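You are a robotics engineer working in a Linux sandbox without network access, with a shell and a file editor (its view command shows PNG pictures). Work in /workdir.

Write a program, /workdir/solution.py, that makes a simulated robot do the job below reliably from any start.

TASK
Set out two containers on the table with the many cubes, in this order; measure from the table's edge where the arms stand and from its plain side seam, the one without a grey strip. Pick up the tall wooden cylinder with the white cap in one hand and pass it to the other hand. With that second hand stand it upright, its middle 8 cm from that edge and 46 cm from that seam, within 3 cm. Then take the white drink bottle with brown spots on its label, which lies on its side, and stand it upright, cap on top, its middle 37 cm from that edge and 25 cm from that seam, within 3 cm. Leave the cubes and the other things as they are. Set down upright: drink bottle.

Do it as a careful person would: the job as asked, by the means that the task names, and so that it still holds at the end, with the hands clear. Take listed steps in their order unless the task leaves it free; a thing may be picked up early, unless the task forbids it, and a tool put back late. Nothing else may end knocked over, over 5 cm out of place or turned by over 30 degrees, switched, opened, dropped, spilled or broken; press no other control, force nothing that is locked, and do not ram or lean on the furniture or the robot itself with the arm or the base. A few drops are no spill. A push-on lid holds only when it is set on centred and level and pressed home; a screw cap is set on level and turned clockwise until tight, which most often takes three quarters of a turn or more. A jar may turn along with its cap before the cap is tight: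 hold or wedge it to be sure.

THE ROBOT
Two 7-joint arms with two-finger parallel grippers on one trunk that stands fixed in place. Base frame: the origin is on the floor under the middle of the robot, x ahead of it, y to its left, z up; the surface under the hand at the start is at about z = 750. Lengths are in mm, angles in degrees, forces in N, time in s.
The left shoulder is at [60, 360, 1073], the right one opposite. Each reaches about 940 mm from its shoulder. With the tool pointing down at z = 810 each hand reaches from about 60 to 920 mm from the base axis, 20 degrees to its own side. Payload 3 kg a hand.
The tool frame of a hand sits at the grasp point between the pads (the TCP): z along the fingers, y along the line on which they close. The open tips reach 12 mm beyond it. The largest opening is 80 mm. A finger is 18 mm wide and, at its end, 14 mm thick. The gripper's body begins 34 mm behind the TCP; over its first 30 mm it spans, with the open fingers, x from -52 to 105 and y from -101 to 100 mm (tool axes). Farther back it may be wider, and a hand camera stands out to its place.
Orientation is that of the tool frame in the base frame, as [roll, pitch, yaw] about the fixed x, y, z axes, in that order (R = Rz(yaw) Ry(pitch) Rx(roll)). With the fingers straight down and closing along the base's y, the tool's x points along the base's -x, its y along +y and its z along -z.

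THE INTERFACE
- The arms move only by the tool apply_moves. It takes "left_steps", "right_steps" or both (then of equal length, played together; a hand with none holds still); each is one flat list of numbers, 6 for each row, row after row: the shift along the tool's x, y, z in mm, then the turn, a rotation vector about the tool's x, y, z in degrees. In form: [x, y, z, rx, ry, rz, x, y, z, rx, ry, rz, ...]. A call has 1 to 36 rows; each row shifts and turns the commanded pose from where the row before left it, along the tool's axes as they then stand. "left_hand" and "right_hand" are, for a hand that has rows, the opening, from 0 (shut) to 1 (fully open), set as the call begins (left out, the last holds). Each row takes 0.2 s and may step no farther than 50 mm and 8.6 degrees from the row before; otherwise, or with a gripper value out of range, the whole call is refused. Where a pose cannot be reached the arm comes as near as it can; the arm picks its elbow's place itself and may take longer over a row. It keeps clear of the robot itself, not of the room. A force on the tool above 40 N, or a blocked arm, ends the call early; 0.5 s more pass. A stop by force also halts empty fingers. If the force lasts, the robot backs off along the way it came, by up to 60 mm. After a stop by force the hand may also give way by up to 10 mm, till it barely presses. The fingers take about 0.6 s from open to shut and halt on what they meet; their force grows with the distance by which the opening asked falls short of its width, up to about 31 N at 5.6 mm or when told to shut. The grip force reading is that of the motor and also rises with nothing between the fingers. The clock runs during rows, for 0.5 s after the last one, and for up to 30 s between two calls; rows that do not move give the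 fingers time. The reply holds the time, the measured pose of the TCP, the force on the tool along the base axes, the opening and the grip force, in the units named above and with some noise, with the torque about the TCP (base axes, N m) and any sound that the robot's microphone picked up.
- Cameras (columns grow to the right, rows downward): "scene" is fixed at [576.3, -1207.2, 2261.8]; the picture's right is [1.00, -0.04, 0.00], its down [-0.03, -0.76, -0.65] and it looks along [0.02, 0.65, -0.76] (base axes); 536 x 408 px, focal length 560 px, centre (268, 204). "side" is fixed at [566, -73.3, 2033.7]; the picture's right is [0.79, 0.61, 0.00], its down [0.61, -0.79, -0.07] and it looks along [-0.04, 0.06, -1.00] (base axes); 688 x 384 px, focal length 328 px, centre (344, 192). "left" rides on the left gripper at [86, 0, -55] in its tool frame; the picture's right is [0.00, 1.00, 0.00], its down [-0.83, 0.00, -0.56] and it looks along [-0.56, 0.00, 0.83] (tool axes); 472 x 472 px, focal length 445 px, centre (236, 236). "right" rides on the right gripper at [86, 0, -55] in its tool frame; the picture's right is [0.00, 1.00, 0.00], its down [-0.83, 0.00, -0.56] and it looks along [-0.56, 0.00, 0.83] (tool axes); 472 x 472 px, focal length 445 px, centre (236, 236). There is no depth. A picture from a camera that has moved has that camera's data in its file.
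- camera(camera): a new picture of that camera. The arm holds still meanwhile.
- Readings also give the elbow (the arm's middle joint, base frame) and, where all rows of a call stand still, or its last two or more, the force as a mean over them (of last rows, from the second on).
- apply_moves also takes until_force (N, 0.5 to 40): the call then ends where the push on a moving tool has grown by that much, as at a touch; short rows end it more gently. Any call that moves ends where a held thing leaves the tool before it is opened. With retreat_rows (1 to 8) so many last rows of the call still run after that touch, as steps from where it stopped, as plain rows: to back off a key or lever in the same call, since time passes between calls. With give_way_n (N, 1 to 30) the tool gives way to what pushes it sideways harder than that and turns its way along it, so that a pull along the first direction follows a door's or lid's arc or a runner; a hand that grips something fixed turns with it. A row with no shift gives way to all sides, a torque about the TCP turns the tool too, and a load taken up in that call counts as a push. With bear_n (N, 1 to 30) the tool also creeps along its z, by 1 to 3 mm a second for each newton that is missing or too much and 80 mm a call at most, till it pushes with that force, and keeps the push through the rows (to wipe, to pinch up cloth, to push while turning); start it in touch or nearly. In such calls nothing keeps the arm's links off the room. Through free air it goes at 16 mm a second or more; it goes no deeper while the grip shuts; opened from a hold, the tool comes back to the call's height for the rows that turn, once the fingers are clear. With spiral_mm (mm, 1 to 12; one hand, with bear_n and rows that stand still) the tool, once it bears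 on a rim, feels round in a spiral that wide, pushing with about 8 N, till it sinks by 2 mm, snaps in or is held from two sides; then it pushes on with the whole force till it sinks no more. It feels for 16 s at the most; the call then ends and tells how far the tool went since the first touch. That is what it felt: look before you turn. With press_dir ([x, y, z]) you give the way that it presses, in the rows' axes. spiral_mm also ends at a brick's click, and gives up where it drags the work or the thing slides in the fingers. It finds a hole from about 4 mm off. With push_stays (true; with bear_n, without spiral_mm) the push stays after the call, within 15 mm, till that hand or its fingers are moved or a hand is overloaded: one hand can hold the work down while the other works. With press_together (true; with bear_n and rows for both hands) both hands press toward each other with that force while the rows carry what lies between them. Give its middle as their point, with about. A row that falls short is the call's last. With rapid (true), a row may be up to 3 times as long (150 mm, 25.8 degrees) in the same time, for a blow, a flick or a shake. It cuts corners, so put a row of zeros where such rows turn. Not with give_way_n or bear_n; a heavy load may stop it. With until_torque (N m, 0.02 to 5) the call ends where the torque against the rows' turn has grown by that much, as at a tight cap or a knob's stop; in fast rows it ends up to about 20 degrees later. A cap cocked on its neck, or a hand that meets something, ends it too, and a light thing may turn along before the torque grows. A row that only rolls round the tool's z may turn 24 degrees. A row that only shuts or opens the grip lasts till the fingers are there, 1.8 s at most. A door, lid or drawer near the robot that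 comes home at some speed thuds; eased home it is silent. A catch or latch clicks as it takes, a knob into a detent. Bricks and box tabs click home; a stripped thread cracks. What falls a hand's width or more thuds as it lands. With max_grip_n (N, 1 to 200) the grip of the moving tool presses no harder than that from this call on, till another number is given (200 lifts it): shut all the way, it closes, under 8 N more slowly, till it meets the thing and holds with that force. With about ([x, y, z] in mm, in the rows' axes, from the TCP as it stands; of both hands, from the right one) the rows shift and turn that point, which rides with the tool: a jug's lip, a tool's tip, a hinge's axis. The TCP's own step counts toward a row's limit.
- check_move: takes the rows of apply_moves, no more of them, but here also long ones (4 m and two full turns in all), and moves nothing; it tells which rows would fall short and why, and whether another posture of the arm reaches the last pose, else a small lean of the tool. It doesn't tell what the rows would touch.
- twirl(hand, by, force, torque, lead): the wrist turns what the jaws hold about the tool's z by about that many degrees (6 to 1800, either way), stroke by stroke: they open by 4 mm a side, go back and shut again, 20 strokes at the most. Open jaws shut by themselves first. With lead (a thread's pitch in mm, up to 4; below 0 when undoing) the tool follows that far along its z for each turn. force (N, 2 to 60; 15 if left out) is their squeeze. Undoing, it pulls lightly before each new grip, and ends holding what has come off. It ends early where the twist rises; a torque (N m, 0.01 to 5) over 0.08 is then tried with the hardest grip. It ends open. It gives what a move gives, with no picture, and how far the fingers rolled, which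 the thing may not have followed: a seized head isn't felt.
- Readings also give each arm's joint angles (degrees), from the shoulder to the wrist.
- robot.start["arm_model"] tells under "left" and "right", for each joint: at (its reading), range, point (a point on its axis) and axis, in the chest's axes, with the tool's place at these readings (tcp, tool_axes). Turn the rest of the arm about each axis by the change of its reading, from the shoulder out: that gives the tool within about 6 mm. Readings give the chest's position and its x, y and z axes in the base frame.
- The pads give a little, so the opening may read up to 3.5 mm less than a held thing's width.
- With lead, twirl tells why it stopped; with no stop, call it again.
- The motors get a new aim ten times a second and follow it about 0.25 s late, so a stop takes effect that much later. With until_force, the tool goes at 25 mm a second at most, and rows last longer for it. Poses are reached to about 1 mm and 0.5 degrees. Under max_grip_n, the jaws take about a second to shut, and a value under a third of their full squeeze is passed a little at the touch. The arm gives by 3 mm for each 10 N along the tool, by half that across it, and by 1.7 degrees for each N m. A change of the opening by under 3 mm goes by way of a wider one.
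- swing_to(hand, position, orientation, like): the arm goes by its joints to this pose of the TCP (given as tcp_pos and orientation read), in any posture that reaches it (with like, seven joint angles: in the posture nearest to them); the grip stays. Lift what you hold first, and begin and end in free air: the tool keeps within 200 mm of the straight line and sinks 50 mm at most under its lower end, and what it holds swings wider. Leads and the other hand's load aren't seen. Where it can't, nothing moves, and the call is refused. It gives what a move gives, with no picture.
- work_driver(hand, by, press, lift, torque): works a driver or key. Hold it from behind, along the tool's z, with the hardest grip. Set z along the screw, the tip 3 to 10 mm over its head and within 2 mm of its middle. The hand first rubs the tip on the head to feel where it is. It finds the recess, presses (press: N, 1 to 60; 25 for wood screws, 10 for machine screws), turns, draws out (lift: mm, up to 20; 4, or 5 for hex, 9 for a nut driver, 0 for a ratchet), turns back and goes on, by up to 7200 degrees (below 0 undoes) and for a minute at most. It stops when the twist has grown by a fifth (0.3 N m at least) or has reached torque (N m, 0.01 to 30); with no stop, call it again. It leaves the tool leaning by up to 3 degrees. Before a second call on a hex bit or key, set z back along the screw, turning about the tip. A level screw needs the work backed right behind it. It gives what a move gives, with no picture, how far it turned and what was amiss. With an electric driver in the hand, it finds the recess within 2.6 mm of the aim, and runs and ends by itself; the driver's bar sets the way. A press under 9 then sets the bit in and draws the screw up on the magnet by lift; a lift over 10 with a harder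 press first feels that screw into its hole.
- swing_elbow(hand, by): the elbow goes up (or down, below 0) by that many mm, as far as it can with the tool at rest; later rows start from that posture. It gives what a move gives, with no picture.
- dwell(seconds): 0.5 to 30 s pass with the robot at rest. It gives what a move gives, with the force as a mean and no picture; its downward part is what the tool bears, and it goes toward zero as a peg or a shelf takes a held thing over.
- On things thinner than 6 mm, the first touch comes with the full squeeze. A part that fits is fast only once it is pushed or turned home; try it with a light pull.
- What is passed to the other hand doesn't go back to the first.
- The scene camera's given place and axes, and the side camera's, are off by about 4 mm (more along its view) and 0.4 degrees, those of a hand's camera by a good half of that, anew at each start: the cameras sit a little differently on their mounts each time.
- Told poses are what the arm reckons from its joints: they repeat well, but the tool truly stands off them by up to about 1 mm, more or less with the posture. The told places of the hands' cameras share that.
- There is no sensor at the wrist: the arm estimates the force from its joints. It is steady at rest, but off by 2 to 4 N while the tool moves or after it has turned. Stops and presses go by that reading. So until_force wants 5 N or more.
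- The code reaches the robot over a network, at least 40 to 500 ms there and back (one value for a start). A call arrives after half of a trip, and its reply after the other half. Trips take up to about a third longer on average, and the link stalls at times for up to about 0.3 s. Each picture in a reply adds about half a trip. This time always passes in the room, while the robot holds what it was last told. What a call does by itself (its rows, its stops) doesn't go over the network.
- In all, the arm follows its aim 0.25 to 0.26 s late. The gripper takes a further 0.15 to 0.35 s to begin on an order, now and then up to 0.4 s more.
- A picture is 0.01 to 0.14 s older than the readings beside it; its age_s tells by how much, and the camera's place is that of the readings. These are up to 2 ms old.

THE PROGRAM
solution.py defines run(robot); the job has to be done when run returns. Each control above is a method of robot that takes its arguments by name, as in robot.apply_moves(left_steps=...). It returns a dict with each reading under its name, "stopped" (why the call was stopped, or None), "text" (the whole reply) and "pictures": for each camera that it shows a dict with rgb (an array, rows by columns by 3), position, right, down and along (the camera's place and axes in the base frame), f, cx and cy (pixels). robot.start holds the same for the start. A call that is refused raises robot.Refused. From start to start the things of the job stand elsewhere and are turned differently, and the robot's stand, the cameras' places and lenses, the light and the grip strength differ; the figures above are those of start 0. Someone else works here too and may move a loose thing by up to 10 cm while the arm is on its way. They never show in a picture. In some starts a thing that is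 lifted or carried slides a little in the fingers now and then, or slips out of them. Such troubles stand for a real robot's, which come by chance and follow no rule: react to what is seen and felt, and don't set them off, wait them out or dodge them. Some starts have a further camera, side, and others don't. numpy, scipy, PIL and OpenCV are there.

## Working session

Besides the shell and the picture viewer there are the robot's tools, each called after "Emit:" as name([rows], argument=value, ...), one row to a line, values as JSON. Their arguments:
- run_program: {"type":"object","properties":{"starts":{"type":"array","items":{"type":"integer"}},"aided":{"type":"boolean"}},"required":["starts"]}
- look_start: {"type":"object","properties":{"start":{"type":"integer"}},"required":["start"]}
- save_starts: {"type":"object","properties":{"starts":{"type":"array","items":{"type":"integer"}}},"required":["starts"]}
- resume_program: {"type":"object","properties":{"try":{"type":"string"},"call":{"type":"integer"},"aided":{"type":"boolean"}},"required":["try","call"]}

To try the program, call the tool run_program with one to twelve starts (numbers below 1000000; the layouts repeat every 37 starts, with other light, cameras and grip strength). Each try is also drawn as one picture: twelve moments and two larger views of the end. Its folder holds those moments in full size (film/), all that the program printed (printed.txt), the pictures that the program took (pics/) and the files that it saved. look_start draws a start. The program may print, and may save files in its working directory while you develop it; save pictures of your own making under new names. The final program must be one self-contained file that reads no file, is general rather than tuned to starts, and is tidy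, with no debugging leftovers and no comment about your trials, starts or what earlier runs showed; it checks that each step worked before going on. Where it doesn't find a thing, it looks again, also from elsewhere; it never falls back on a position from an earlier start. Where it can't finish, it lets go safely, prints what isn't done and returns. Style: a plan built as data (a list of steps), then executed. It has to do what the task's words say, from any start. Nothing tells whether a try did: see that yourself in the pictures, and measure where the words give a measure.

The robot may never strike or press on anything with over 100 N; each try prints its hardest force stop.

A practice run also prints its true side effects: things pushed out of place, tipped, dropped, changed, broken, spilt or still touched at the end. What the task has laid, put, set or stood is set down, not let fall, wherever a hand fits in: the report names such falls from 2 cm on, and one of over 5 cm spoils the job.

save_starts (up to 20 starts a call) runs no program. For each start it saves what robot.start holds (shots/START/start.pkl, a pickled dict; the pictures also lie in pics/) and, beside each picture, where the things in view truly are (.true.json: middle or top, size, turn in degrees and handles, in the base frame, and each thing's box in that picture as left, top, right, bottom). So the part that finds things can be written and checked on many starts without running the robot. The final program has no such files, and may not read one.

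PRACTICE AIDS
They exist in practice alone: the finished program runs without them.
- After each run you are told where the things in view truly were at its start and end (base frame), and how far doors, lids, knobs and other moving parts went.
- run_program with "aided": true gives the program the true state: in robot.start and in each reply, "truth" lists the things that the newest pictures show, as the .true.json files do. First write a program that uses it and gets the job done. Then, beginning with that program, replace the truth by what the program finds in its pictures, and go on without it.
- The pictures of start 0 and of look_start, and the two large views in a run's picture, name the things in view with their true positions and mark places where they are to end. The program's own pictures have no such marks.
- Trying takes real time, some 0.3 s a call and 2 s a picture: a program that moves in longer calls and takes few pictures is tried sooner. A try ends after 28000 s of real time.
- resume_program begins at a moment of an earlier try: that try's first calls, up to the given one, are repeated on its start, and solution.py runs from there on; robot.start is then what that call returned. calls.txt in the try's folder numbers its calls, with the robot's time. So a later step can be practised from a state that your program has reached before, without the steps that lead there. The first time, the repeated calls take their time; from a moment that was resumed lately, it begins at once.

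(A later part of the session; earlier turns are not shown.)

```bash
cd /workdir; ls; ls runs | tail -20; wc -l src/*.py; cat build.sh; cat lg.sh; cat src/a_head.py src/b_arm.py
```

```text
build.sh
dist.py
ed.py
lg.sh
mont.py
o1.py
ov.py
pics
runs
sh.py
shots
solution.py
src
start0
t1.py
t10.py
t11.py
t2.py
t3.py
t4.py
t5.py
t6.py
t7.py
t8.py
t9.py
tab.py
util.py
v
008_start8
008_start9
009_start10
009_start14
009_start21
009_start24
009_start33
009_start4
009_start8
009_start9
010_start0
010_start14
011_start0
011_start14
012_start0
012_start1
012_start13
012_start14
012_start16
012_start6
   72 src/a_head.py
  190 src/b_arm.py
  254 src/c_vision.py
  226 src/d_rig.py
   24 src/e1.py
  131 src/e2.py
   18 src/e3.py
  390 src/e_job.py
   44 src/exp_base.py
  103 src/kin.py
  110 src/plan.py
   65 src/z_dev.py
 1627 total
#!/bin/bash
cd /workdir
cat src/a_head.py src/b_arm.py src/c_vision.py src/d_rig.py src/e_job.py > solution.py
for f in "$@"; do cat src/$f.py >> solution.py; done
python -c "import ast;ast.parse(open('solution.py').read())" && wc -l solution.py
#!/bin/bash
grep -v "^   \|^route\|^look\|^== work\|^== choose" $1/log.txt | cut -c1-${2:-190}
"""Sets out the wooden cylinder, passed from hand to hand, and the drink bottle on the table.

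The job is the list PLAN at the end of the file. Everything is measured with the hands' cameras.
Lengths are in mm and angles in degrees, in the robot's base frame unless said otherwise.
"""
from collections import namedtuple
from contextlib import suppress

import cv2
import numpy as np
from scipy import ndimage
from scipy.spatial.transform import Rotation

TABLE_Z = 750.0
UP = np.array([0.0, 0.0, 1.0])
OTHER = {"left": "right", "right": "left"}
SIDE = {"left": 1.0, "right": -1.0}


class Setback(Exception):
    """A step went wrong; another attempt may mend it."""


class NoWay(Setback):
    """An arm can't get to where it is needed."""


# ------------------------------------------------------------------------------------ geometry

def unit(v):
    v = np.asarray(v, float)
    return v / (np.linalg.norm(v, axis=-1, keepdims=True) + 1e-12)


def heading(deg):
    a = np.radians(deg)
    return np.stack([np.cos(a), np.sin(a), np.zeros_like(a)], -1)


def turn(axis, deg):
    return Rotation.from_rotvec(np.multiply.outer(np.radians(deg), unit(axis))).as_matrix()


def angle(a, b):
    return np.degrees(np.arccos(np.clip(unit(a) @ unit(b), -1, 1)))


def square_to(v, axis):
    """The direction nearest to v that is square to the unit vector axis."""
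    return unit(np.asarray(v, float) - axis * np.dot(v, axis))


def frame(z, x):
    """Axes with the third along z and the first as near to x as may be."""
    z = unit(z)
    x = square_to(x, z)
    return np.column_stack([x, np.cross(z, x), z])


def on_table(point):
    return np.array([point[0], point[1], TABLE_Z])


def ramp(x, low, high):
    return np.clip((x - low) / (high - low), 0, 1)


def rod(a, b, radius):
    """Spheres (x, y, z, radius) that fill a rod from a to b."""
    count = int(np.linalg.norm(b - a) / radius) + 2
    return np.column_stack([np.linspace(a, b, count), np.full(count, radius)])


# ------------------------------------------------------------------------------ arms and paths

class Arm:
    """Kinematics of one arm, and its shape as spheres."""

    def __init__(self, start, hand):
        m = start["arm_model"][hand]
        axes, origin = np.array(start["chest axes"]).T, np.array(start["chest position"])
        self.at = np.array(m["at"])
        self.low, self.high = np.array(m["range"]).T
        self.point = np.array(m["point"]) @ axes.T + origin
        self.axis = unit(np.array(m["axis"]) @ axes.T)
        self.tcp = axes @ np.array(m["tcp"]) + origin
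        self.tool = Rotation.from_matrix(axes @ np.array(m["tool_axes"]).T).as_matrix()
        self.skew = np.array([np.cross(np.eye(3), a) for a in self.axis])
        self._build_spheres(-1.0 if hand == "left" else 1.0)

    def _build_spheres(self, side):
        p, a = self.point, self.axis
        upper = unit(p[2] - p[1])
        fore = a[4] * np.sign(a[4] @ (p[4] - p[3]))
        out, cheek = self.tool[:, 2], side * a[5]
        flange = p[6] - 107 * out
        balls = [(0, p[0] - h * UP, 75) for h in (120, 200, 280)]
        balls += [(1, p[1] + s * a[1], 62) for s in (-70, 0, 70)]
        balls += [(2, p[1] + s * upper, 64) for s in (100, 170, 240)]
        balls += [(3, p[3] + s * a[3], 60) for s in (-60, 0, 60)]
        balls += [(4, p[4] - s * fore, 62) for s in (320, 260, 205)]
        balls += [(5, p[4] - s * fore + t * cheek, r)
                  for s, t, r in ((160, 60, 48), (110, 80, 40), (60, 85, 42), (0, 80, 52))]
        balls += [(6, p[4] + s * cheek, 54) for s in (0, 35)]
        balls += [(6, flange + s * out, 52) for s in (-45, -5, 30)]
        balls += [(6, flange - 40 * cheek, 50)]
        balls += [(7, flange + 75 * out, 48)]
        self.link = np.array([b[0] for b in balls])
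        self.centre = np.array([b[1] for b in balls])
        self.radius = np.array([b[2] for b in balls], float)

    def chain(self, q):
        """Rotations and shifts of links 0 to 7 for a batch of postures."""
        t = np.radians(np.atleast_2d(q) - self.at)
        rot, shift = [np.broadcast_to(np.eye(3), (len(t), 3, 3))], [np.zeros((len(t), 3))]
        for j, k in enumerate(self.skew):
            step = (np.eye(3) + np.sin(t[:, j, None, None]) * k
                    + (1 - np.cos(t[:, j, None, None])) * (k @ k))
            rot.append(rot[-1] @ step)
            shift.append(shift[-1] + (rot[-2] - rot[-1]) @ self.point[j])
        return np.stack(rot, 1), np.stack(shift, 1)

    def pose(self, q):
        rot, shift = self.chain(q)
        return rot[:, 7] @ self.tcp + shift[:, 7], rot[:, 7] @ self.tool

    def spheres(self, q):
        rot, shift = self.chain(q)
        return np.einsum("nkij,kj->nki", rot[:, self.link], self.centre) + shift[:, self.link]

    def solve(self, pos, axes, seeds, rounds=40, margin=4.0):
        """Postures near the seeds that reach the poses, and which of them do."""
        q = np.clip(np.array(seeds, float, ndmin=2), self.low + margin, self.high - margin)
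        scale = 250.0
        for i in range(rounds + 1):
            rot, shift = self.chain(q)
            tcp = rot[:, 7] @ self.tcp + shift[:, 7]
            twist = Rotation.from_matrix(axes @ (rot[:, 7] @ self.tool).transpose(0, 2, 1)).as_rotvec()
            err = np.hstack([(pos - tcp) / scale, twist])
            size = np.linalg.norm(err, axis=1)
            if i == rounds or size.max() < 1e-3:
                return q, size < 3e-3
            axis = np.einsum("nkij,kj->nki", rot[:, :7], self.axis)
            point = np.einsum("nkij,kj->nki", rot[:, :7], self.point) + shift[:, :7]
            jac = np.concatenate([np.cross(axis, tcp[:, None] - point) / scale, axis], 2)
            damp = (1e-4 + 0.05 * size ** 2)[:, None, None] * np.eye(6)
            for _ in range(2):
                step = (jac @ np.linalg.solve(jac.transpose(0, 2, 1) @ jac + damp, err[..., None]))[..., 0]
                stuck = ((q <= self.low + margin) & (step < 0)) | ((q >= self.high - margin) & (step > 0))
                jac = jac * ~stuck[..., None]
            step *= np.minimum(1, 0.5 / (np.abs(step).max(1, keepdims=True) + 1e-9))
            q = np.clip(q + np.degrees(step), self.low + margin, self.high - margin)


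TRUNK_X = 170.0         # the hands stay ahead of this

# The gripper as spheres in its tool frame: x, y, z, radius.
PALM = np.array([(0, y, z, 26) for y in (-80, -48, -16, 16, 48, 80) for z in (-55, -92)]
                + [(-35, 0, -63, 24), (94, 0, -66, 21), (58, 0, -82, 14)]
                + [(0, y, -130, 30) for y in (-70, 70)], float)


def fingers(opening=80.0):
    return np.array([(0, side * (opening / 2 + y), z, r)
                     for side in (-1, 1) for y, z, r in ((7, 3, 11), (14, -16, 14))])


def gaps(centres, radii, rods):
    """Least gap between the spheres (batch, sphere, 3) and the rods (end, end, radius)."""
    least = np.full(len(centres), 1e3)
    for a, b, r in rods:
        along = b - a
        t = np.clip((centres - a) @ along / (along @ along + 1e-9), 0, 1)
        apart = np.linalg.norm(centres - a - t[..., None] * along, axis=2) - radii - r
        least = np.minimum(least, apart.min(1))
    return least


class Space:
    """What one arm has to keep clear of: the litter on the table, taller things, and the robot."""

    def __init__(self, arm, litter, rods, other_arm, load):
        self.arm, self.litter, self.rods, self.other_arm, self.load = arm, litter, rods, other_arm, load

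    def clearance(self, q, at_work=False):
        """Least gap for each posture. At work, the fingers and the load may go down to the table."""
        links = self.arm.spheres(q)
        base, outer = self.arm.link <= 2, self.arm.link >= 3
        parts = PALM if at_work else np.vstack([PALM, fingers(), self.load])
        pos, axes = self.arm.pose(q)
        hand, size = pos[:, None] + parts[:, :3] @ axes.transpose(0, 2, 1), parts[:, 3]
        centres = np.concatenate([links[:, outer], hand], 1)
        radii = np.concatenate([self.arm.radius[outer], size])
        floor = np.repeat([self.litter, 25 if at_work else self.litter], [outer.sum(), len(size)])
        own = np.linalg.norm(hand[:, :, None] - links[:, None, base], axis=3)
        other = np.linalg.norm(centres[:, :, None] - self.other_arm[:, :3], axis=3)
        return np.min([(centres[..., 2] - radii - floor).min(1) - TABLE_Z,
                       gaps(centres, radii, self.rods),
                       (hand[..., 0] - size).min(1) - TRUNK_X,
                       (own - size[:, None] - self.arm.radius[base]).min((1, 2)),
                       (other - radii[:, None] - self.other_arm[:, 3]).min((1, 2))], axis=0)

    def strain(self, q):
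        """Cost of postures near the joints' ends, with a stretched elbow or a twisted shoulder."""
        margin = np.minimum(q - self.arm.low, self.arm.high - q)
        return ((np.maximum(0, 25 - margin) / 12) ** 2).sum(1) + (np.maximum(0, 48 - q[:, 3]) / 10) ** 2 \
            + ((np.maximum(0, np.abs(q[:, [0, 2]]) - 70) / 40) ** 2).sum(1)

    def choose(self, options, now, rng, then=None):
        """The best option and the postures that run through it, or None.

        An option is (cost, poses) and a pose is (position, axes, at work). Neighbouring poses must be
        reached in neighbouring postures; the pose then, if given, should not be far off either."""
        arm, stops = self.arm, len(options[0][1])
        seeds = max(14, 200 // len(options))
        low = np.maximum(arm.low, [-80, -50, -80, 40, -160, -20, -360])
        high = np.minimum(arm.high, [80, 80, 80, 160, 160, 170, 360])
        q = rng.uniform(low, high, (len(options), seeds, 7))
        q[:, 0] = now
        q, which = q.reshape(-1, 7), np.repeat(np.arange(len(options)), seeds)
        cost = np.array([option[0] for option in options], float)[which]
        track = np.zeros((len(q), 0, 7))
        for k in range(stops):
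            pos, axes, at_work = (np.array(part) for part in zip(*(option[1][k] for option in options)))
            before = q
            q, good = arm.solve(pos[which], axes[which], q, rounds=15 if k else 40)
            gap = self.clearance(q, at_work[0])
            good &= gap > 4
            if k:
                good &= np.abs(q - before).max(1) < 45
            cost = cost + (self.strain(q) + (np.maximum(0, 40 - gap) / 15) ** 2) / stops
            track = np.concatenate([track, q[:, None]], 1)
            q, which, cost, track = q[good], which[good], cost[good], track[good]
            if not len(q):
                return None
        cost = cost + np.linalg.norm(track[:, 0] - now, axis=1) / 150
        if then is not None:
            after, good = arm.solve(*then, q)
            cost = cost + np.where(good, np.linalg.norm(after - q, axis=1) / 150 + self.strain(after) / 2, 3)
        return which[cost.argmin()], track[cost.argmin()]

    def route(self, start, goal, rng):
        """Postures that lead from start to goal with room to spare, or None."""
        t = np.linspace(0, 1, 40)[:, None]
        ends = np.minimum(self.clearance(np.array([start, goal])) - 4, 35)

        def clear(a, b, room_a, room_b):
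            room = np.minimum(35, np.minimum(room_a + 100 * t[:, 0] ** 2, room_b + 100 * (1 - t[:, 0]) ** 2))
            return (self.clearance(a + t * (b - a)) >= room).all()

        if clear(start, goal, *ends):
            return [goal]
        for spread in (12, 25, 45):
            vias = start + rng.uniform(0.1, 0.9, (200, 1)) * (goal - start) + rng.normal(0, spread, (200, 7))
            vias = np.clip(vias, self.arm.low + 8, self.arm.high - 8)
            vias = vias[self.clearance(vias) > 50]
            detour = np.linalg.norm(vias - start, axis=1) + np.linalg.norm(vias - goal, axis=1)
            for via in vias[np.argsort(detour)[:80]]:
                if clear(start, via, ends[0], 35) and clear(via, goal, 35, ends[1]):
                    return [via, goal]
        return None
```

```bash
cd /workdir; cat src/c_vision.py
```

```text
# -------------------------------------------------------------------------------------- vision

def table_white(rgb):
    """The colour that the bare table has in a picture that is mostly of it."""
    pixels = cv2.blur(rgb.astype(np.float32), (5, 5)).reshape(-1, 3)
    light = pixels.mean(1)
    grey = np.ptp(pixels, axis=1) < 0.3 * pixels.max(1)
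    return np.median(pixels[grey & (light >= np.median(light[grey]))], axis=0)


class View:
    """A picture as maps of the colours that matter. Blockers are spheres that hide what lies behind."""

    COARSE = 4

    def __init__(self, picture, white, blockers):
        self.eye = np.array(picture["position"], float)
        self.axes = unit([picture[key] for key in ("right", "down", "along")])
        self.focal = picture["f"]
        self.centre = np.array([picture["cx"], picture["cy"]]) - 0.5
        rgb = cv2.GaussianBlur(picture["rgb"].astype(np.float32), (0, 0), 0.7) / white + 0.02
        red, yellow = np.log(rgb[..., 0] / rgb[..., 1]), np.log(rgb[..., 1] / rgb[..., 2])
        light = rgb.max(2)
        hue = np.degrees(np.arctan2(yellow, red))
        chroma = np.hypot(red, yellow) * ramp(light, 0.1, 0.2)
        coloured = ramp(chroma, 0.12, 0.32)
        maps = {"light": np.log(rgb.mean(2)), "coloured": coloured,
                "cos": coloured * np.cos(np.radians(hue)), "sin": coloured * np.sin(np.radians(hue)),
                "wood": coloured * ramp(hue, 46, 54) * ramp(hue, 82, 74) * ramp(chroma, 0.8, 0.62),
                "brown": coloured * ramp(hue, 8, 16) * ramp(hue, 46, 38) * ramp(chroma, 1.05, 0.85)}
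        self.maps = {name: values.astype(np.float32) for name, values in maps.items()}
        self.size = np.array(light.shape[::-1])
        self.free = self._free_range(blockers)

    def _free_range(self, blockers):
        """How far the camera sees before a blocker, on a coarse grid of pixels."""
        columns, rows = (np.arange(0, n, self.COARSE) + (self.COARSE - 1) / 2 for n in self.size)
        rays = self.rays(np.stack(np.meshgrid(columns, rows), -1))
        centres = blockers[:, :3] - self.eye
        ahead = rays @ centres.T
        depth = ahead ** 2 - (centres ** 2).sum(1) + blockers[:, 3] ** 2
        entry = ahead - np.sqrt(np.maximum(depth, 0))
        return np.where((depth > 0) & (entry > 0), entry, np.inf).min(2, initial=np.inf)

    def disregard(self, spheres):
        """Takes the pixels that show these spheres as unseen."""
        self.free[np.isfinite(self._free_range(spheres))] = 0

    def rays(self, pixels):
        flat = (pixels - self.centre) / self.focal
        return unit(np.concatenate([flat, np.ones_like(flat[..., :1])], -1) @ self.axes)

    def on_level(self, rays, z):
        return self.eye + rays * ((z - self.eye[2]) / np.minimum(rays[:, 2], -1e-3))[:, None]

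    def sample(self, name, points):
        """A map's values at a two-dimensional array of points, and which points are in sight."""
        local = (points - self.eye) @ self.axes.T
        pixels = local[..., :2] * self.focal / np.maximum(local[..., 2:], 1) + self.centre
        inside = np.clip(pixels, 1, self.size - 2)
        cell = (inside / self.COARSE).astype(int)
        seen = (local[..., 2] > 1) & (inside == pixels).all(-1)
        seen &= np.linalg.norm(local, axis=-1) < self.free[cell[..., 1], cell[..., 0]]
        return cv2.remap(self.maps[name], inside.astype(np.float32), None, cv2.INTER_LINEAR), seen

    def littered(self, points):
        """The share of these places on the table that show something coloured."""
        values, seen = self.sample("coloured", np.array([[[*p[:2], TABLE_Z + 15] for p in points]]))
        return float((values * seen).mean())


Sighting = namedtuple("Sighting", "score foot axis")


class Shape:
    """A round container: its outline (height, radius) and where its colour begins and ends.

    A mark is (weight, pairs). A pair is (height, swell, height, swell, bearing): the colour is due
    at the first point and not at the second. Swell adds to the radius; bearing runs from -1 to 1
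    across the side that faces the camera. Plain heights are those that bear no colour."""

    def __init__(self, outline, colour, span, marks, plain):
        self.outline = np.array(outline, float).T
        self.length, self.radius = self.outline.max(1)
        self.colour, self.span = colour, span
        self.pairs = np.array([pair for _, pairs in marks for pair in pairs], float).T
        self.groups = np.repeat(np.eye(len(marks)), [len(pairs) for _, pairs in marks], axis=0)
        self.weights = np.array([weight for weight, _ in marks])
        self.plain = np.array([(h, 0, bearing) for h in plain for bearing in (-0.5, 0, 0.5)]).T

    def surface(self, eye, foot, axis, height, swell, bearing):
        """Points on the side that faces the eye, for a batch of poses."""
        beyond = ((eye - foot) * axis).sum(1, keepdims=True)
        toward = eye - foot - beyond * axis
        radius = np.interp(height, *self.outline) + swell
        around = bearing * np.arccos(np.minimum(radius / (np.linalg.norm(toward, axis=1)[:, None] + 1), 1))
        # Seen from beyond its foot, a body ends at the foot's far rim.
        front = np.where((beyond < 0) & (height <= 6) & (self.span[0] == 0), -1, 1)
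        toward = unit(toward)
        return (foot[:, None] + height[:, None] * axis[:, None]
                + (radius * np.cos(around) * front)[..., None] * toward[:, None]
                + (radius * np.sin(around))[..., None] * np.cross(axis, toward)[:, None])

    def match(self, view, foot, axis):
        """How well each pose fits the view, up to 1. A mark that is out of sight adds nothing."""
        def probe(name, *places):
            return view.sample(name, self.surface(view.eye, foot, axis, *places))

        due, seen_due = probe(self.colour, *self.pairs[[0, 1, 4]])
        undue, seen_undue = probe(self.colour, *self.pairs[[2, 3, 4]])
        stain, seen_stain = probe("coloured", *self.plain)
        seen = seen_due & seen_undue
        count = np.maximum(seen @ self.groups, 0.6 * self.groups.sum(0))
        return (((due - undue) * seen) @ self.groups / count) @ self.weights - 0.4 * (stain * seen_stain).mean(1)

    def fit(self, view, foot, axis, normal, spread, rng):
        """The best pose near the given one, shifted and turned in the plane square to normal, by
        about spread (mm, degrees). A small shift out of that plane is put down to the camera's mount."""
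        space = frame(normal, (0.6, 0.3, 0.1))
        middle = foot + axis * self.length / 2
        scale = np.array([spread[0], spread[0], 2.5, spread[1]])
        mean, scatter = np.zeros(4), np.diag(scale ** 2)
        for _ in range(9):
            tries = np.vstack([mean, rng.multivariate_normal(mean, scatter, 200)])
            axes = turn(normal, tries[:, 3]) @ axis
            feet = middle + tries[:, :3] @ space.T - axes * self.length / 2
            score = self.match(view, feet, axes) - (tries / scale) ** 2 @ (0.002, 0.002, 0.012, 0.002)
            best = np.argsort(-score)[:20]
            mean, scatter = tries[best].mean(0), 1.5 * np.cov(tries[best].T) + np.diag([0.1, 0.1, 0.1, 0.02])
        return Sighting(score[best[0]], feet[best[0]] - tries[best[0], 2] * space[:, 2], axes[best[0]])

    def find(self, view, rng, count=3000):
        """The best pose on the table anywhere in the view, standing or lying."""
        solid = cv2.erode(view.maps[self.colour], np.ones((3, 3), np.uint8)) > 0.6
        if not solid.any():
            return Sighting(0.0, view.eye, UP)
        rays = view.rays(rng.choice(np.argwhere(solid), count)[:, ::-1])
        height = rng.uniform(*self.span, count)
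        radius = np.interp(height, *self.outline)[:, None]
        standing = view.on_level(rays, TABLE_Z + height) + radius * unit(rays * (1, 1, 0))
        standing[:, 2] = TABLE_Z
        ways = heading(rng.uniform(0, 360, count))
        lying = view.on_level(rays, TABLE_Z + self.radius + 0.7 * radius[:, 0]) + radius * rays
        lying[:, 2] = TABLE_Z + self.radius
        found = []
        for feet, axes in (standing, np.tile(UP, (count, 1))), (lying - height[:, None] * ways, ways):
            score = self.match(view, feet, axes)
            for _ in range(4):
                best = np.argmax(score)
                found.append(self.fit(view, feet[best], axes[best], UP, (10, 6), rng))
                score[np.linalg.norm(feet - feet[best], axis=1) < 30] = -1
        best = max(found, key=lambda sighting: sighting.score)
        if best.axis[2] < 0.5:
            other_way = best.foot + best.axis * sum(self.span), -best.axis
            found.append(self.fit(view, *other_way, UP, (10, 3), rng))
        return max(found, key=lambda sighting: sighting.score)


def flanks(heights, inside, outside):
    """Pairs across both sides of the outline, so far inside and outside it."""
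    return [(h, -a, h, b, side) for h in heights for a, b in zip(inside, outside) for side in (-1, 1)]


def border(inside, outside, swell=0):
    """Pairs across a ring where the colour ends, from heights inside to heights outside it."""
    return [(a, 0, b, swell, bearing) for a, b in zip(inside, outside) for bearing in np.linspace(-0.7, 0.7, 5)]


CYLINDER = Shape(
    outline=[(0, 26), (240, 26)], colour="wood", span=(0, 213), plain=(224, 232),
    marks=[(0.5, flanks(np.linspace(12, 203, 12), (1, 3, 8), (1, 3, 8))),
           (0.25, border((211.5, 209, 205), (214.5, 217, 222))),
           (0.25, border((1.5, 3, 6), (-1.5, -4, -9)))])
BOTTLE = Shape(
    outline=[(0, 26), (4, 29), (9, 29.5), (31, 29.5), (64, 27.3), (96, 29.5), (116, 29.5), (123, 27.5),
             (133, 23), (142, 17.5), (144, 19), (166, 18.5)],
    colour="brown", span=(129, 141), plain=(104, 112, 154, 160),
    marks=[(0.25, flanks((131, 134, 137), (1.5, 3, 6), (2.5, 4, 7))),
           (0.15, border((139.5, 138, 136), (143, 146, 150))),
           (0.15, border((131, 134), (123, 119))),
           (0.15, border((7, 8.5), (2, 0), swell=3)),
           (0.2, border((7, 8.5), (14, 17))),
           (0.1, flanks((8,), (1, 2, 4), (1.5, 3, 5)))])


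def strips(view, origin, across, offsets, reach):
    """Brightness along parallel lines on the table, one row for each offset; NaN where unseen."""
    light, seen = view.sample("light", origin + offsets[:, None, None] * across
                              + reach[:, None] * np.cross(UP, across))
    return np.where(seen, light - np.percentile(view.maps["light"], 70), np.nan)


def find_edge(view):
    """The table's near edge, where a bright surface begins: (a point on it, its normal's heading)."""
    origin, offsets = on_table(view.eye), np.arange(-400.0, 300.0)

    def best_at(yaw):
        light = strips(view, origin, heading(yaw), offsets, np.linspace(-320, 320, 65))
        step = (np.exp(light[6:]) - np.exp(light[:-6]))[:-6] * ramp(light[12:], -0.5, -0.3)
        score = np.nansum(step, 1) / np.maximum(np.isfinite(step).sum(1), 30)
        return score.max(), origin + offsets[score.argmax() + 3] * heading(yaw), yaw

    score, point, yaw = max(map(best_at, np.arange(-25, 25.1, 1.0)), key=lambda found: found[0])
    score, point, yaw = max(map(best_at, yaw + np.arange(-1, 1.05, 0.1)), key=lambda found: found[0])
    return (point, yaw) if score > 0.13 else None


def find_seam(view, point, yaw):
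    """Where a thin dark line with bare table on both sides meets the edge."""
    offsets, best = np.arange(-420, 420, 0.5), (0.025, None)
    for skew in np.arange(-0.8, 0.81, 0.2):
        across = heading(yaw - 90 + skew)
        light = strips(view, point, across, offsets, np.linspace(15, 400, 78))
        near, far = (np.minimum(np.roll(light, n, 0), np.roll(light, -n, 0)) for n in (9, 60))
        depth = np.minimum(near - light, far - light)
        count = np.isfinite(depth).sum(1)
        # The depth that three quarters of the line reach.
        depth = np.where(count >= 35, np.sort(depth, 1)[np.arange(len(depth)), count // 4], 0)[60:-60]
        if depth.max() > best[0]:
            best = depth.max(), point + offsets[60 + depth.argmax()] * across
    return best[1]


def coloured_cells(views, cells):
    """Which of these points have one colour in the views that show them, if three or more do."""
    count, cos, sin = np.zeros((3, *cells.shape[:2]))
    for view in views:
        values, seen = view.sample("cos", cells)
        count += seen
        cos += values * seen
        sin += view.sample("sin", cells)[0] * seen
    return ndimage.binary_opening((count >= 3) & (np.hypot(cos, sin) > 0.8 * count), np.ones((2, 2)))


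def table_grid(xs, ys, height):
    return np.stack([*np.meshgrid(xs, ys, indexing="ij"), np.full((len(xs), len(ys)), TABLE_Z + height)], -1)


def tall_things(views):
    """Upright rods (foot, top, radius) round whatever coloured stands out above the litter."""
    xs, ys = np.arange(150, 1150, 7.0), np.arange(-900, 900, 7.0)
    top = np.zeros((len(xs), len(ys)))
    footed = ndimage.binary_dilation(coloured_cells(views, table_grid(xs, ys, 15)))
    for height in range(85, 260, 12):
        top[footed & coloured_cells(views, table_grid(xs, ys, height))] = height
    labels, number = ndimage.label(ndimage.binary_dilation(top > 0))
    rods = []
    for label in range(1, number + 1):
        cells = table_grid(xs, ys, 0)[labels == label]
        foot = cells.mean(0)
        radius = max(30.0, np.linalg.norm(cells - foot, axis=1).max())
        rods.append((foot, foot + (top[labels == label].max() + 35 - radius) * UP, radius))
    return rods
```

```bash
cd /workdir; cat src/d_rig.py src/z_dev.py
```

```text
# ------------------------------------------------------------------------ the things and the robot

class Thing:
    """A container: how it is gripped, where it belongs, where it is and which hand holds it."""

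    def __init__(self, name, shape, lean, shy, grip_standing, grips_lying, plainest_from):
        self.name, self.shape = name, shape
        self.lean = lean                    # the fingers point this far toward the foot
        self.shy = shy                      # the tool stops this far short of the axis
        self.grip_standing, self.grips_lying = grip_standing, grips_lying
        self.plainest_from = plainest_from  # the bearing, off its axis, from which it is best seen lying
        self.foot, self.axis = None, UP     # the middle of the foot, and the way to the cap
        self.doubt = 0.0                    # how far off it may be
        self.view = None                    # the last view of it
        self.holder, self.in_hand = None, None
        self.passed_to = None
        self.came_from = self.goal = None

    @property
    def middle(self):
        return self.foot + self.axis * self.shape.length / 2

    @property
    def standing(self):
        return self.axis[2] > 0.9

    def rod(self):
        inset = self.axis * self.shape.radius / 3
        return self.foot + inset, self.foot + self.axis * self.shape.length - inset, self.shape.radius + self.doubt

    def apart(self, seen):
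        """How far its foot or its top is from that of a sighting."""
        shift = seen.foot - self.foot
        return max(np.linalg.norm(shift), np.linalg.norm(shift + (seen.axis - self.axis) * self.shape.length))

    def lose(self):
        """Until it is found again, it may stand anywhere near where it was."""
        self.foot, self.axis, self.doubt, self.holder = on_table(self.middle), UP, 90.0, None

    def grasp(self, height, across):
        """The tool's pose for a grip at that height, with the hand's camera toward the cap."""
        across, lean = square_to(across, self.axis), np.radians(self.lean)
        axes = frame(across * np.cos(lean) - self.axis * np.sin(lean), self.axis)
        return self.foot + height * self.axis - self.shy * across, axes

    def upright_at(self, foot, facing):
        """The holding tool's pose that puts it upright with its foot there, the fingers heading that way."""
        own_foot, own_axis = self.in_hand
        axes = frame(UP, heading(facing)) @ frame(own_axis, (0, 0, 1)).T
        return foot - axes @ own_foot, axes


class Rig:
    """The robot's moves and looks. It keeps track of what the hands hold."""

    def __init__(self, robot, things):
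        self.robot, self.now, self.things = robot, robot.start, things
        self.arms = {hand: Arm(robot.start, hand) for hand in SIDE}
        self.mounts = {hand: self._camera_mount(hand) for hand in SIDE}
        self.white = {}
        self.litter = 260.0     # the height kept clear everywhere; lowered once the table is surveyed
        self.tall = []
        self.attempt = 0        # later attempts add chance to the costs, so that they go another way
        self.rng = np.random.default_rng(0)

    def _camera_mount(self, hand):
        (pos, axes), picture = self.pose(hand), self.now["pictures"][hand]
        return axes.T @ (picture["position"] - pos), axes.T @ frame(picture["along"], -np.array(picture["down"]))

    def pose(self, hand):
        turned = Rotation.from_euler("xyz", self.now[hand + "_orientation"], degrees=True)
        return np.array(self.now[hand + "_tcp_pos"], float), turned.as_matrix()

    def joints(self, hand):
        return np.array(self.now[hand + "_joint angles"], float)

    def opening(self, hand):
        return self.now[hand + "_grip_width"]

    def call(self, action, **args):
        """Runs a control of the robot and returns why it stopped early, if it did."""
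        try:
            self.now = action(**args)
        except self.robot.Refused as why:
            raise Setback(f"the robot refused a move ({why})") from None
        for thing in self.things:
            if thing.holder:
                pos, axes = self.pose(thing.holder)
                thing.foot, thing.axis = pos + axes @ thing.in_hand[0], axes @ thing.in_hand[1]
                if self.opening(thing.holder) < 25:
                    thing.lose()
                    raise Setback(f"the {thing.name} slipped out of the hand")
        return self.now["stopped"]

    def hold(self, hand, thing):
        """Notes the thing as held by that hand; the pads centre it between them."""
        pos, axes = self.pose(hand)
        centred = np.array([1.0, 0.0, 1.0])
        thing.holder = hand
        thing.in_hand = (thing.foot - pos) @ axes * centred, unit(thing.axis @ axes * centred)

    def grip(self, hand, opening):
        self.call(self.robot.apply_moves, **{hand + "_steps": [0.0] * 6, hand + "_hand": opening})

    def wait(self, seconds):
        self.call(self.robot.dwell, seconds=seconds)

    def glide(self, hand, pos, axes, step, **args):
        """Moves the tool on a straight line, step mm a row, and returns why it stopped early."""
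        start, start_axes = self.pose(hand)
        twist = Rotation.from_matrix(start_axes.T @ axes).as_rotvec(degrees=True)
        count = int(max(np.linalg.norm(pos - start) / step, np.linalg.norm(twist) / 4)) + 1
        along = Rotation.from_rotvec(np.outer(np.arange(count) / count, twist), degrees=True)
        shifts = along.inv().apply(start_axes.T @ (pos - start) / count)
        rows = np.hstack([shifts, np.tile(twist / count, (count, 1))])
        for first in range(0, count, 36):
            steps = rows[first:first + 36].ravel().tolist()
            stopped = self.call(self.robot.apply_moves, **{hand + "_steps": steps}, **args)
            if stopped:
                return stopped
        return None

    def move(self, hand, pos, axes, step=15):
        """A straight move that has to arrive."""
        stopped = self.glide(hand, pos, axes, step)
        if stopped or np.linalg.norm(self.pose(hand)[0] - pos) > 8:
            raise Setback(f"the {hand} hand did not arrive ({stopped or 'out of reach'})")

    def shift(self, hand, by, step=20):
        """A straight move that may fall short."""
        pos, axes = self.pose(hand)
        self.glide(hand, pos + by, axes, step)

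    def back_off(self, hand, distance):
        self.shift(hand, -distance * self.pose(hand)[1][:, 2], step=15)

    def rise(self, hand, height):
        short = TABLE_Z + height - self.pose(hand)[0][2]
        if short > 0:
            self.shift(hand, short * UP, step=30)

    def body(self, hand, q=None, palm=True):
        """The arm and its hand as spheres, at the present posture or at those given."""
        arm, q = self.arms[hand], np.atleast_2d(self.joints(hand) if q is None else q)
        parts = np.vstack([fingers(self.opening(hand)), PALM][:1 + palm])
        pos, axes = arm.pose(q)
        centres = np.hstack([arm.spheres(q), pos[:, None] + parts[:, :3] @ axes.transpose(0, 2, 1)])
        return np.column_stack([centres.reshape(-1, 3), np.tile([*arm.radius, *parts[:, 3]], len(q))])

    def space(self, hand, target=None, other_track=None):
        """The room for that hand. Its target is no obstacle, and the other arm may be given a track."""
        pos, axes = self.pose(hand)
        rods, load = list(self.tall), np.zeros((0, 4))
        for thing in self.things:
            if thing.holder == hand:
                load = rod(*thing.rod())
                load[:, :3] = (load[:, :3] - pos) @ axes
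            elif thing.foot is not None and thing is not target:
                rods.append(thing.rod())
        return Space(self.arms[hand], self.litter, rods, self.body(OTHER[hand], other_track), load)

    def choose(self, hand, options, then=None, **room):
        options = [(cost + self.attempt * self.rng.random(), poses) for cost, poses in options]
        return self.space(hand, **room).choose(options, self.joints(hand), self.rng, then)

    def travel(self, hand, goal):
        """Takes the arm to a posture, round whatever is in the way."""
        route = self.space(hand).route(self.joints(hand), goal, self.rng)
        if route is None:
            raise NoWay(f"the {hand} arm has no free way")
        for stop in route:
            start = self.joints(hand)
            pieces = int(np.abs(stop - start).max() / 50) + 1
            for q in np.linspace(start, stop, pieces + 1)[1:]:
                pos, axes = self.arms[hand].pose(q)
                orientation = Rotation.from_matrix(axes[0]).as_euler("xyz", degrees=True)
                stopped = self.call(self.robot.swing_to, hand=hand, position=pos[0].tolist(),
                                    orientation=orientation.tolist(), like=q.tolist())
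                if stopped:
                    raise Setback(f"the {hand} arm was stopped ({stopped})")

    def go(self, hand, options, **room):
        """Travels to the first pose of the best option; returns that option's number and track."""
        chosen = self.choose(hand, options, **room)
        if chosen is None:
            raise NoWay(f"the {hand} hand can't get to where it is needed")
        self.travel(hand, chosen[1][0])
        return chosen

    def park(self, hand):
        """Takes an empty hand up and out to its own side."""
        place = np.array([380.0, 430.0 * SIDE[hand], TABLE_Z + 470])
        if np.linalg.norm(self.pose(hand)[0] - place) > 20:
            self.go(hand, [(abs(a) / 90, [(place, frame(-UP, heading(180 + a)), False)]) for a in (-60, 0, 60)])

    def viewpoint(self, hand, eye, target, top):
        """The tool's pose that aims its camera at the target, with the picture's top toward top."""
        place, mount = self.mounts[hand]
        axes = frame(target - eye, top) @ mount.T
        return eye - axes @ place, axes, False

    def blockers(self, hand, subject):
        """Spheres that can hide the subject from that hand's camera."""
        others = [rod(*thing.rod()) for thing in self.things if thing is not subject and thing.foot is not None]
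        return np.vstack([self.body(hand, palm=False), self.body(OTHER[hand]), *others]) + (0, 0, 0, 4)

    def look(self, hand, subject=None):
        picture = self.robot.camera(camera=hand)["pictures"][hand]
        white = self.white.setdefault(hand, table_white(picture["rgb"]))
        return View(picture, white, self.blockers(hand, subject))

    def aim(self, hand, subject, target, distance, bearings, slopes, **room):
        """Brings the camera to look at the target from one of the bearings, given as (cost, degrees)."""
        hiding = np.vstack([self.blockers(hand, subject)[len(self.body(hand, palm=False)):],
                            *(rod(*tall) for tall in self.tall)])
        options = []
        for cost, bearing in bearings:
            for slope in slopes:
                eye = target + distance * unit(heading(bearing) + np.tan(np.radians(slope)) * UP)
                ends = [(eye, target + h * subject.axis * subject.shape.length, 0) for h in (-0.4, 0.4)]
                hidden = sum(gaps(hiding[None, :, :3], hiding[:, 3], [end])[0] < 15 for end in ends)
                for top in (UP, -UP, heading(bearing + 90), heading(bearing - 90)):
                    options.append((cost + 2.0 * hidden + (slope - slopes[0]) / 15, [self.viewpoint(hand, eye, target, top)]))
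        self.go(hand, options, **room)


# ---- development shim (never part of the final file)
import sys, time, functools, pickle
_LOG = None
def _log(*a):
    print(*a, file=_LOG, flush=True)
def _r(v, n=0):
    return np.round(np.asarray(v, float), n).tolist() if n else np.round(np.asarray(v, float)).astype(int).tolist()
def _truth(now):
    T = now.get("truth")
    if not T: return ""
    T = T["things"] if isinstance(T, dict) else T
    return " ".join(f"{t['name'][0]}{_r(t['centre'])}y{t['yaw']:.0f}t{t['tilt']}" for t in T if t["name"] in ("wooden cylinder", "hazelnut drink bottle"))
def _wrap(cls, name, after):
    f = getattr(cls, name)
    @functools.wraps(f)
    def g(self, *a, **k):
        out = f(self, *a, **k)
        after(self, out, a, k)
        return out
    setattr(cls, name, g)
_call = Rig.call
def _call2(self, action, **args):
    try:
        return _call(self, action, **args)
    except Setback as e:
        _log("   SETBACK in call", e); raise
    finally:
        r = self.now
        h = args.get("hand") or ("left" if "left_steps" in args else "right")
        _log("  ", "swing" if "position" in args else "dwell" if "seconds" in args else "rows", h[0], r["clock"], _r(r[h + "_tcp_pos"]), "q", _r(r[h + "_joint angles"]),
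             ("dq %d" % np.abs(np.array(args["like"]) - r[h + "_joint angles"]).max()) if "like" in args else "", "w", r[h + "_grip_width"], _truth(r), (r["stopped"] or "")[:90],
             *[l for l in r["text"].split("\n") if "sound" in l or "heard" in l or "thud" in l])
Rig.call = _call2
def _sig(s, shape): return None if s is None else f"sc {s.score:.2f} mid {_r(s.foot + s.axis * shape.length / 2, 1)} axis {_r(s.axis, 3)} tilt {angle(s.axis, UP):.1f}"
_wrap(Shape, "find", lambda s, o, a, k: _log("FIND", s.colour, _sig(o, s)))
_wrap(Job, "follow", lambda s, o, a, k: _log("FOLLOW", a[0], a[1].name, _sig(o[0], a[1].shape), "apart", round(a[1].apart(o[0]), 1), "|", _truth(s.now)))
_wrap(Space, "route", lambda s, o, a, k: _log("route", o and len(o), "ends", _r(s.clearance(np.array(a[:2])))))
_VIEWS = []
_look = Rig.look
def _look2(self, hand, subject=None):
    v = _look(self, hand, subject)
    _VIEWS.append((hand, self.white[hand], self.blockers(hand, subject), subject and (subject.name, subject.foot, subject.axis, subject.holder and self.pose(subject.holder)), _truth(self.now)))
    _log("look", hand, "eye", _r(v.eye), "along", _r(v.axes[2], 2))
    return v
Rig.look = _look2
_carry = Job.carry_out
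def _carry2(self, step):
    _log("==", step.name, self.now["clock"], f"cpu {time.process_time():.0f}")
    ok = _carry(self, step)
    if step.action is Job.measure_table and ok: _log("CORNER", _r(self.corner, 1), _r(self.inward, 4), _r(self.sideways, 2))
    if step.action is Job.survey: _log("TALL", [(_r(b), round(r)) for a, b, r in self.tall])
    return ok
Job.carry_out = _carry2
_wrap(Job, "recover", lambda s, o, a, k: _log("recovered"))
_init = Setback.__init__
Setback.__init__ = lambda self, *a: (_init(self, *a), _log("SETBACK", *a))[0]
_run = run
def run(robot):
    global _LOG
    _LOG = open("log.txt", "w")
    _run(robot)
    _log("END")
    pickle.dump(_VIEWS, open("looks.pkl", "wb"))
```

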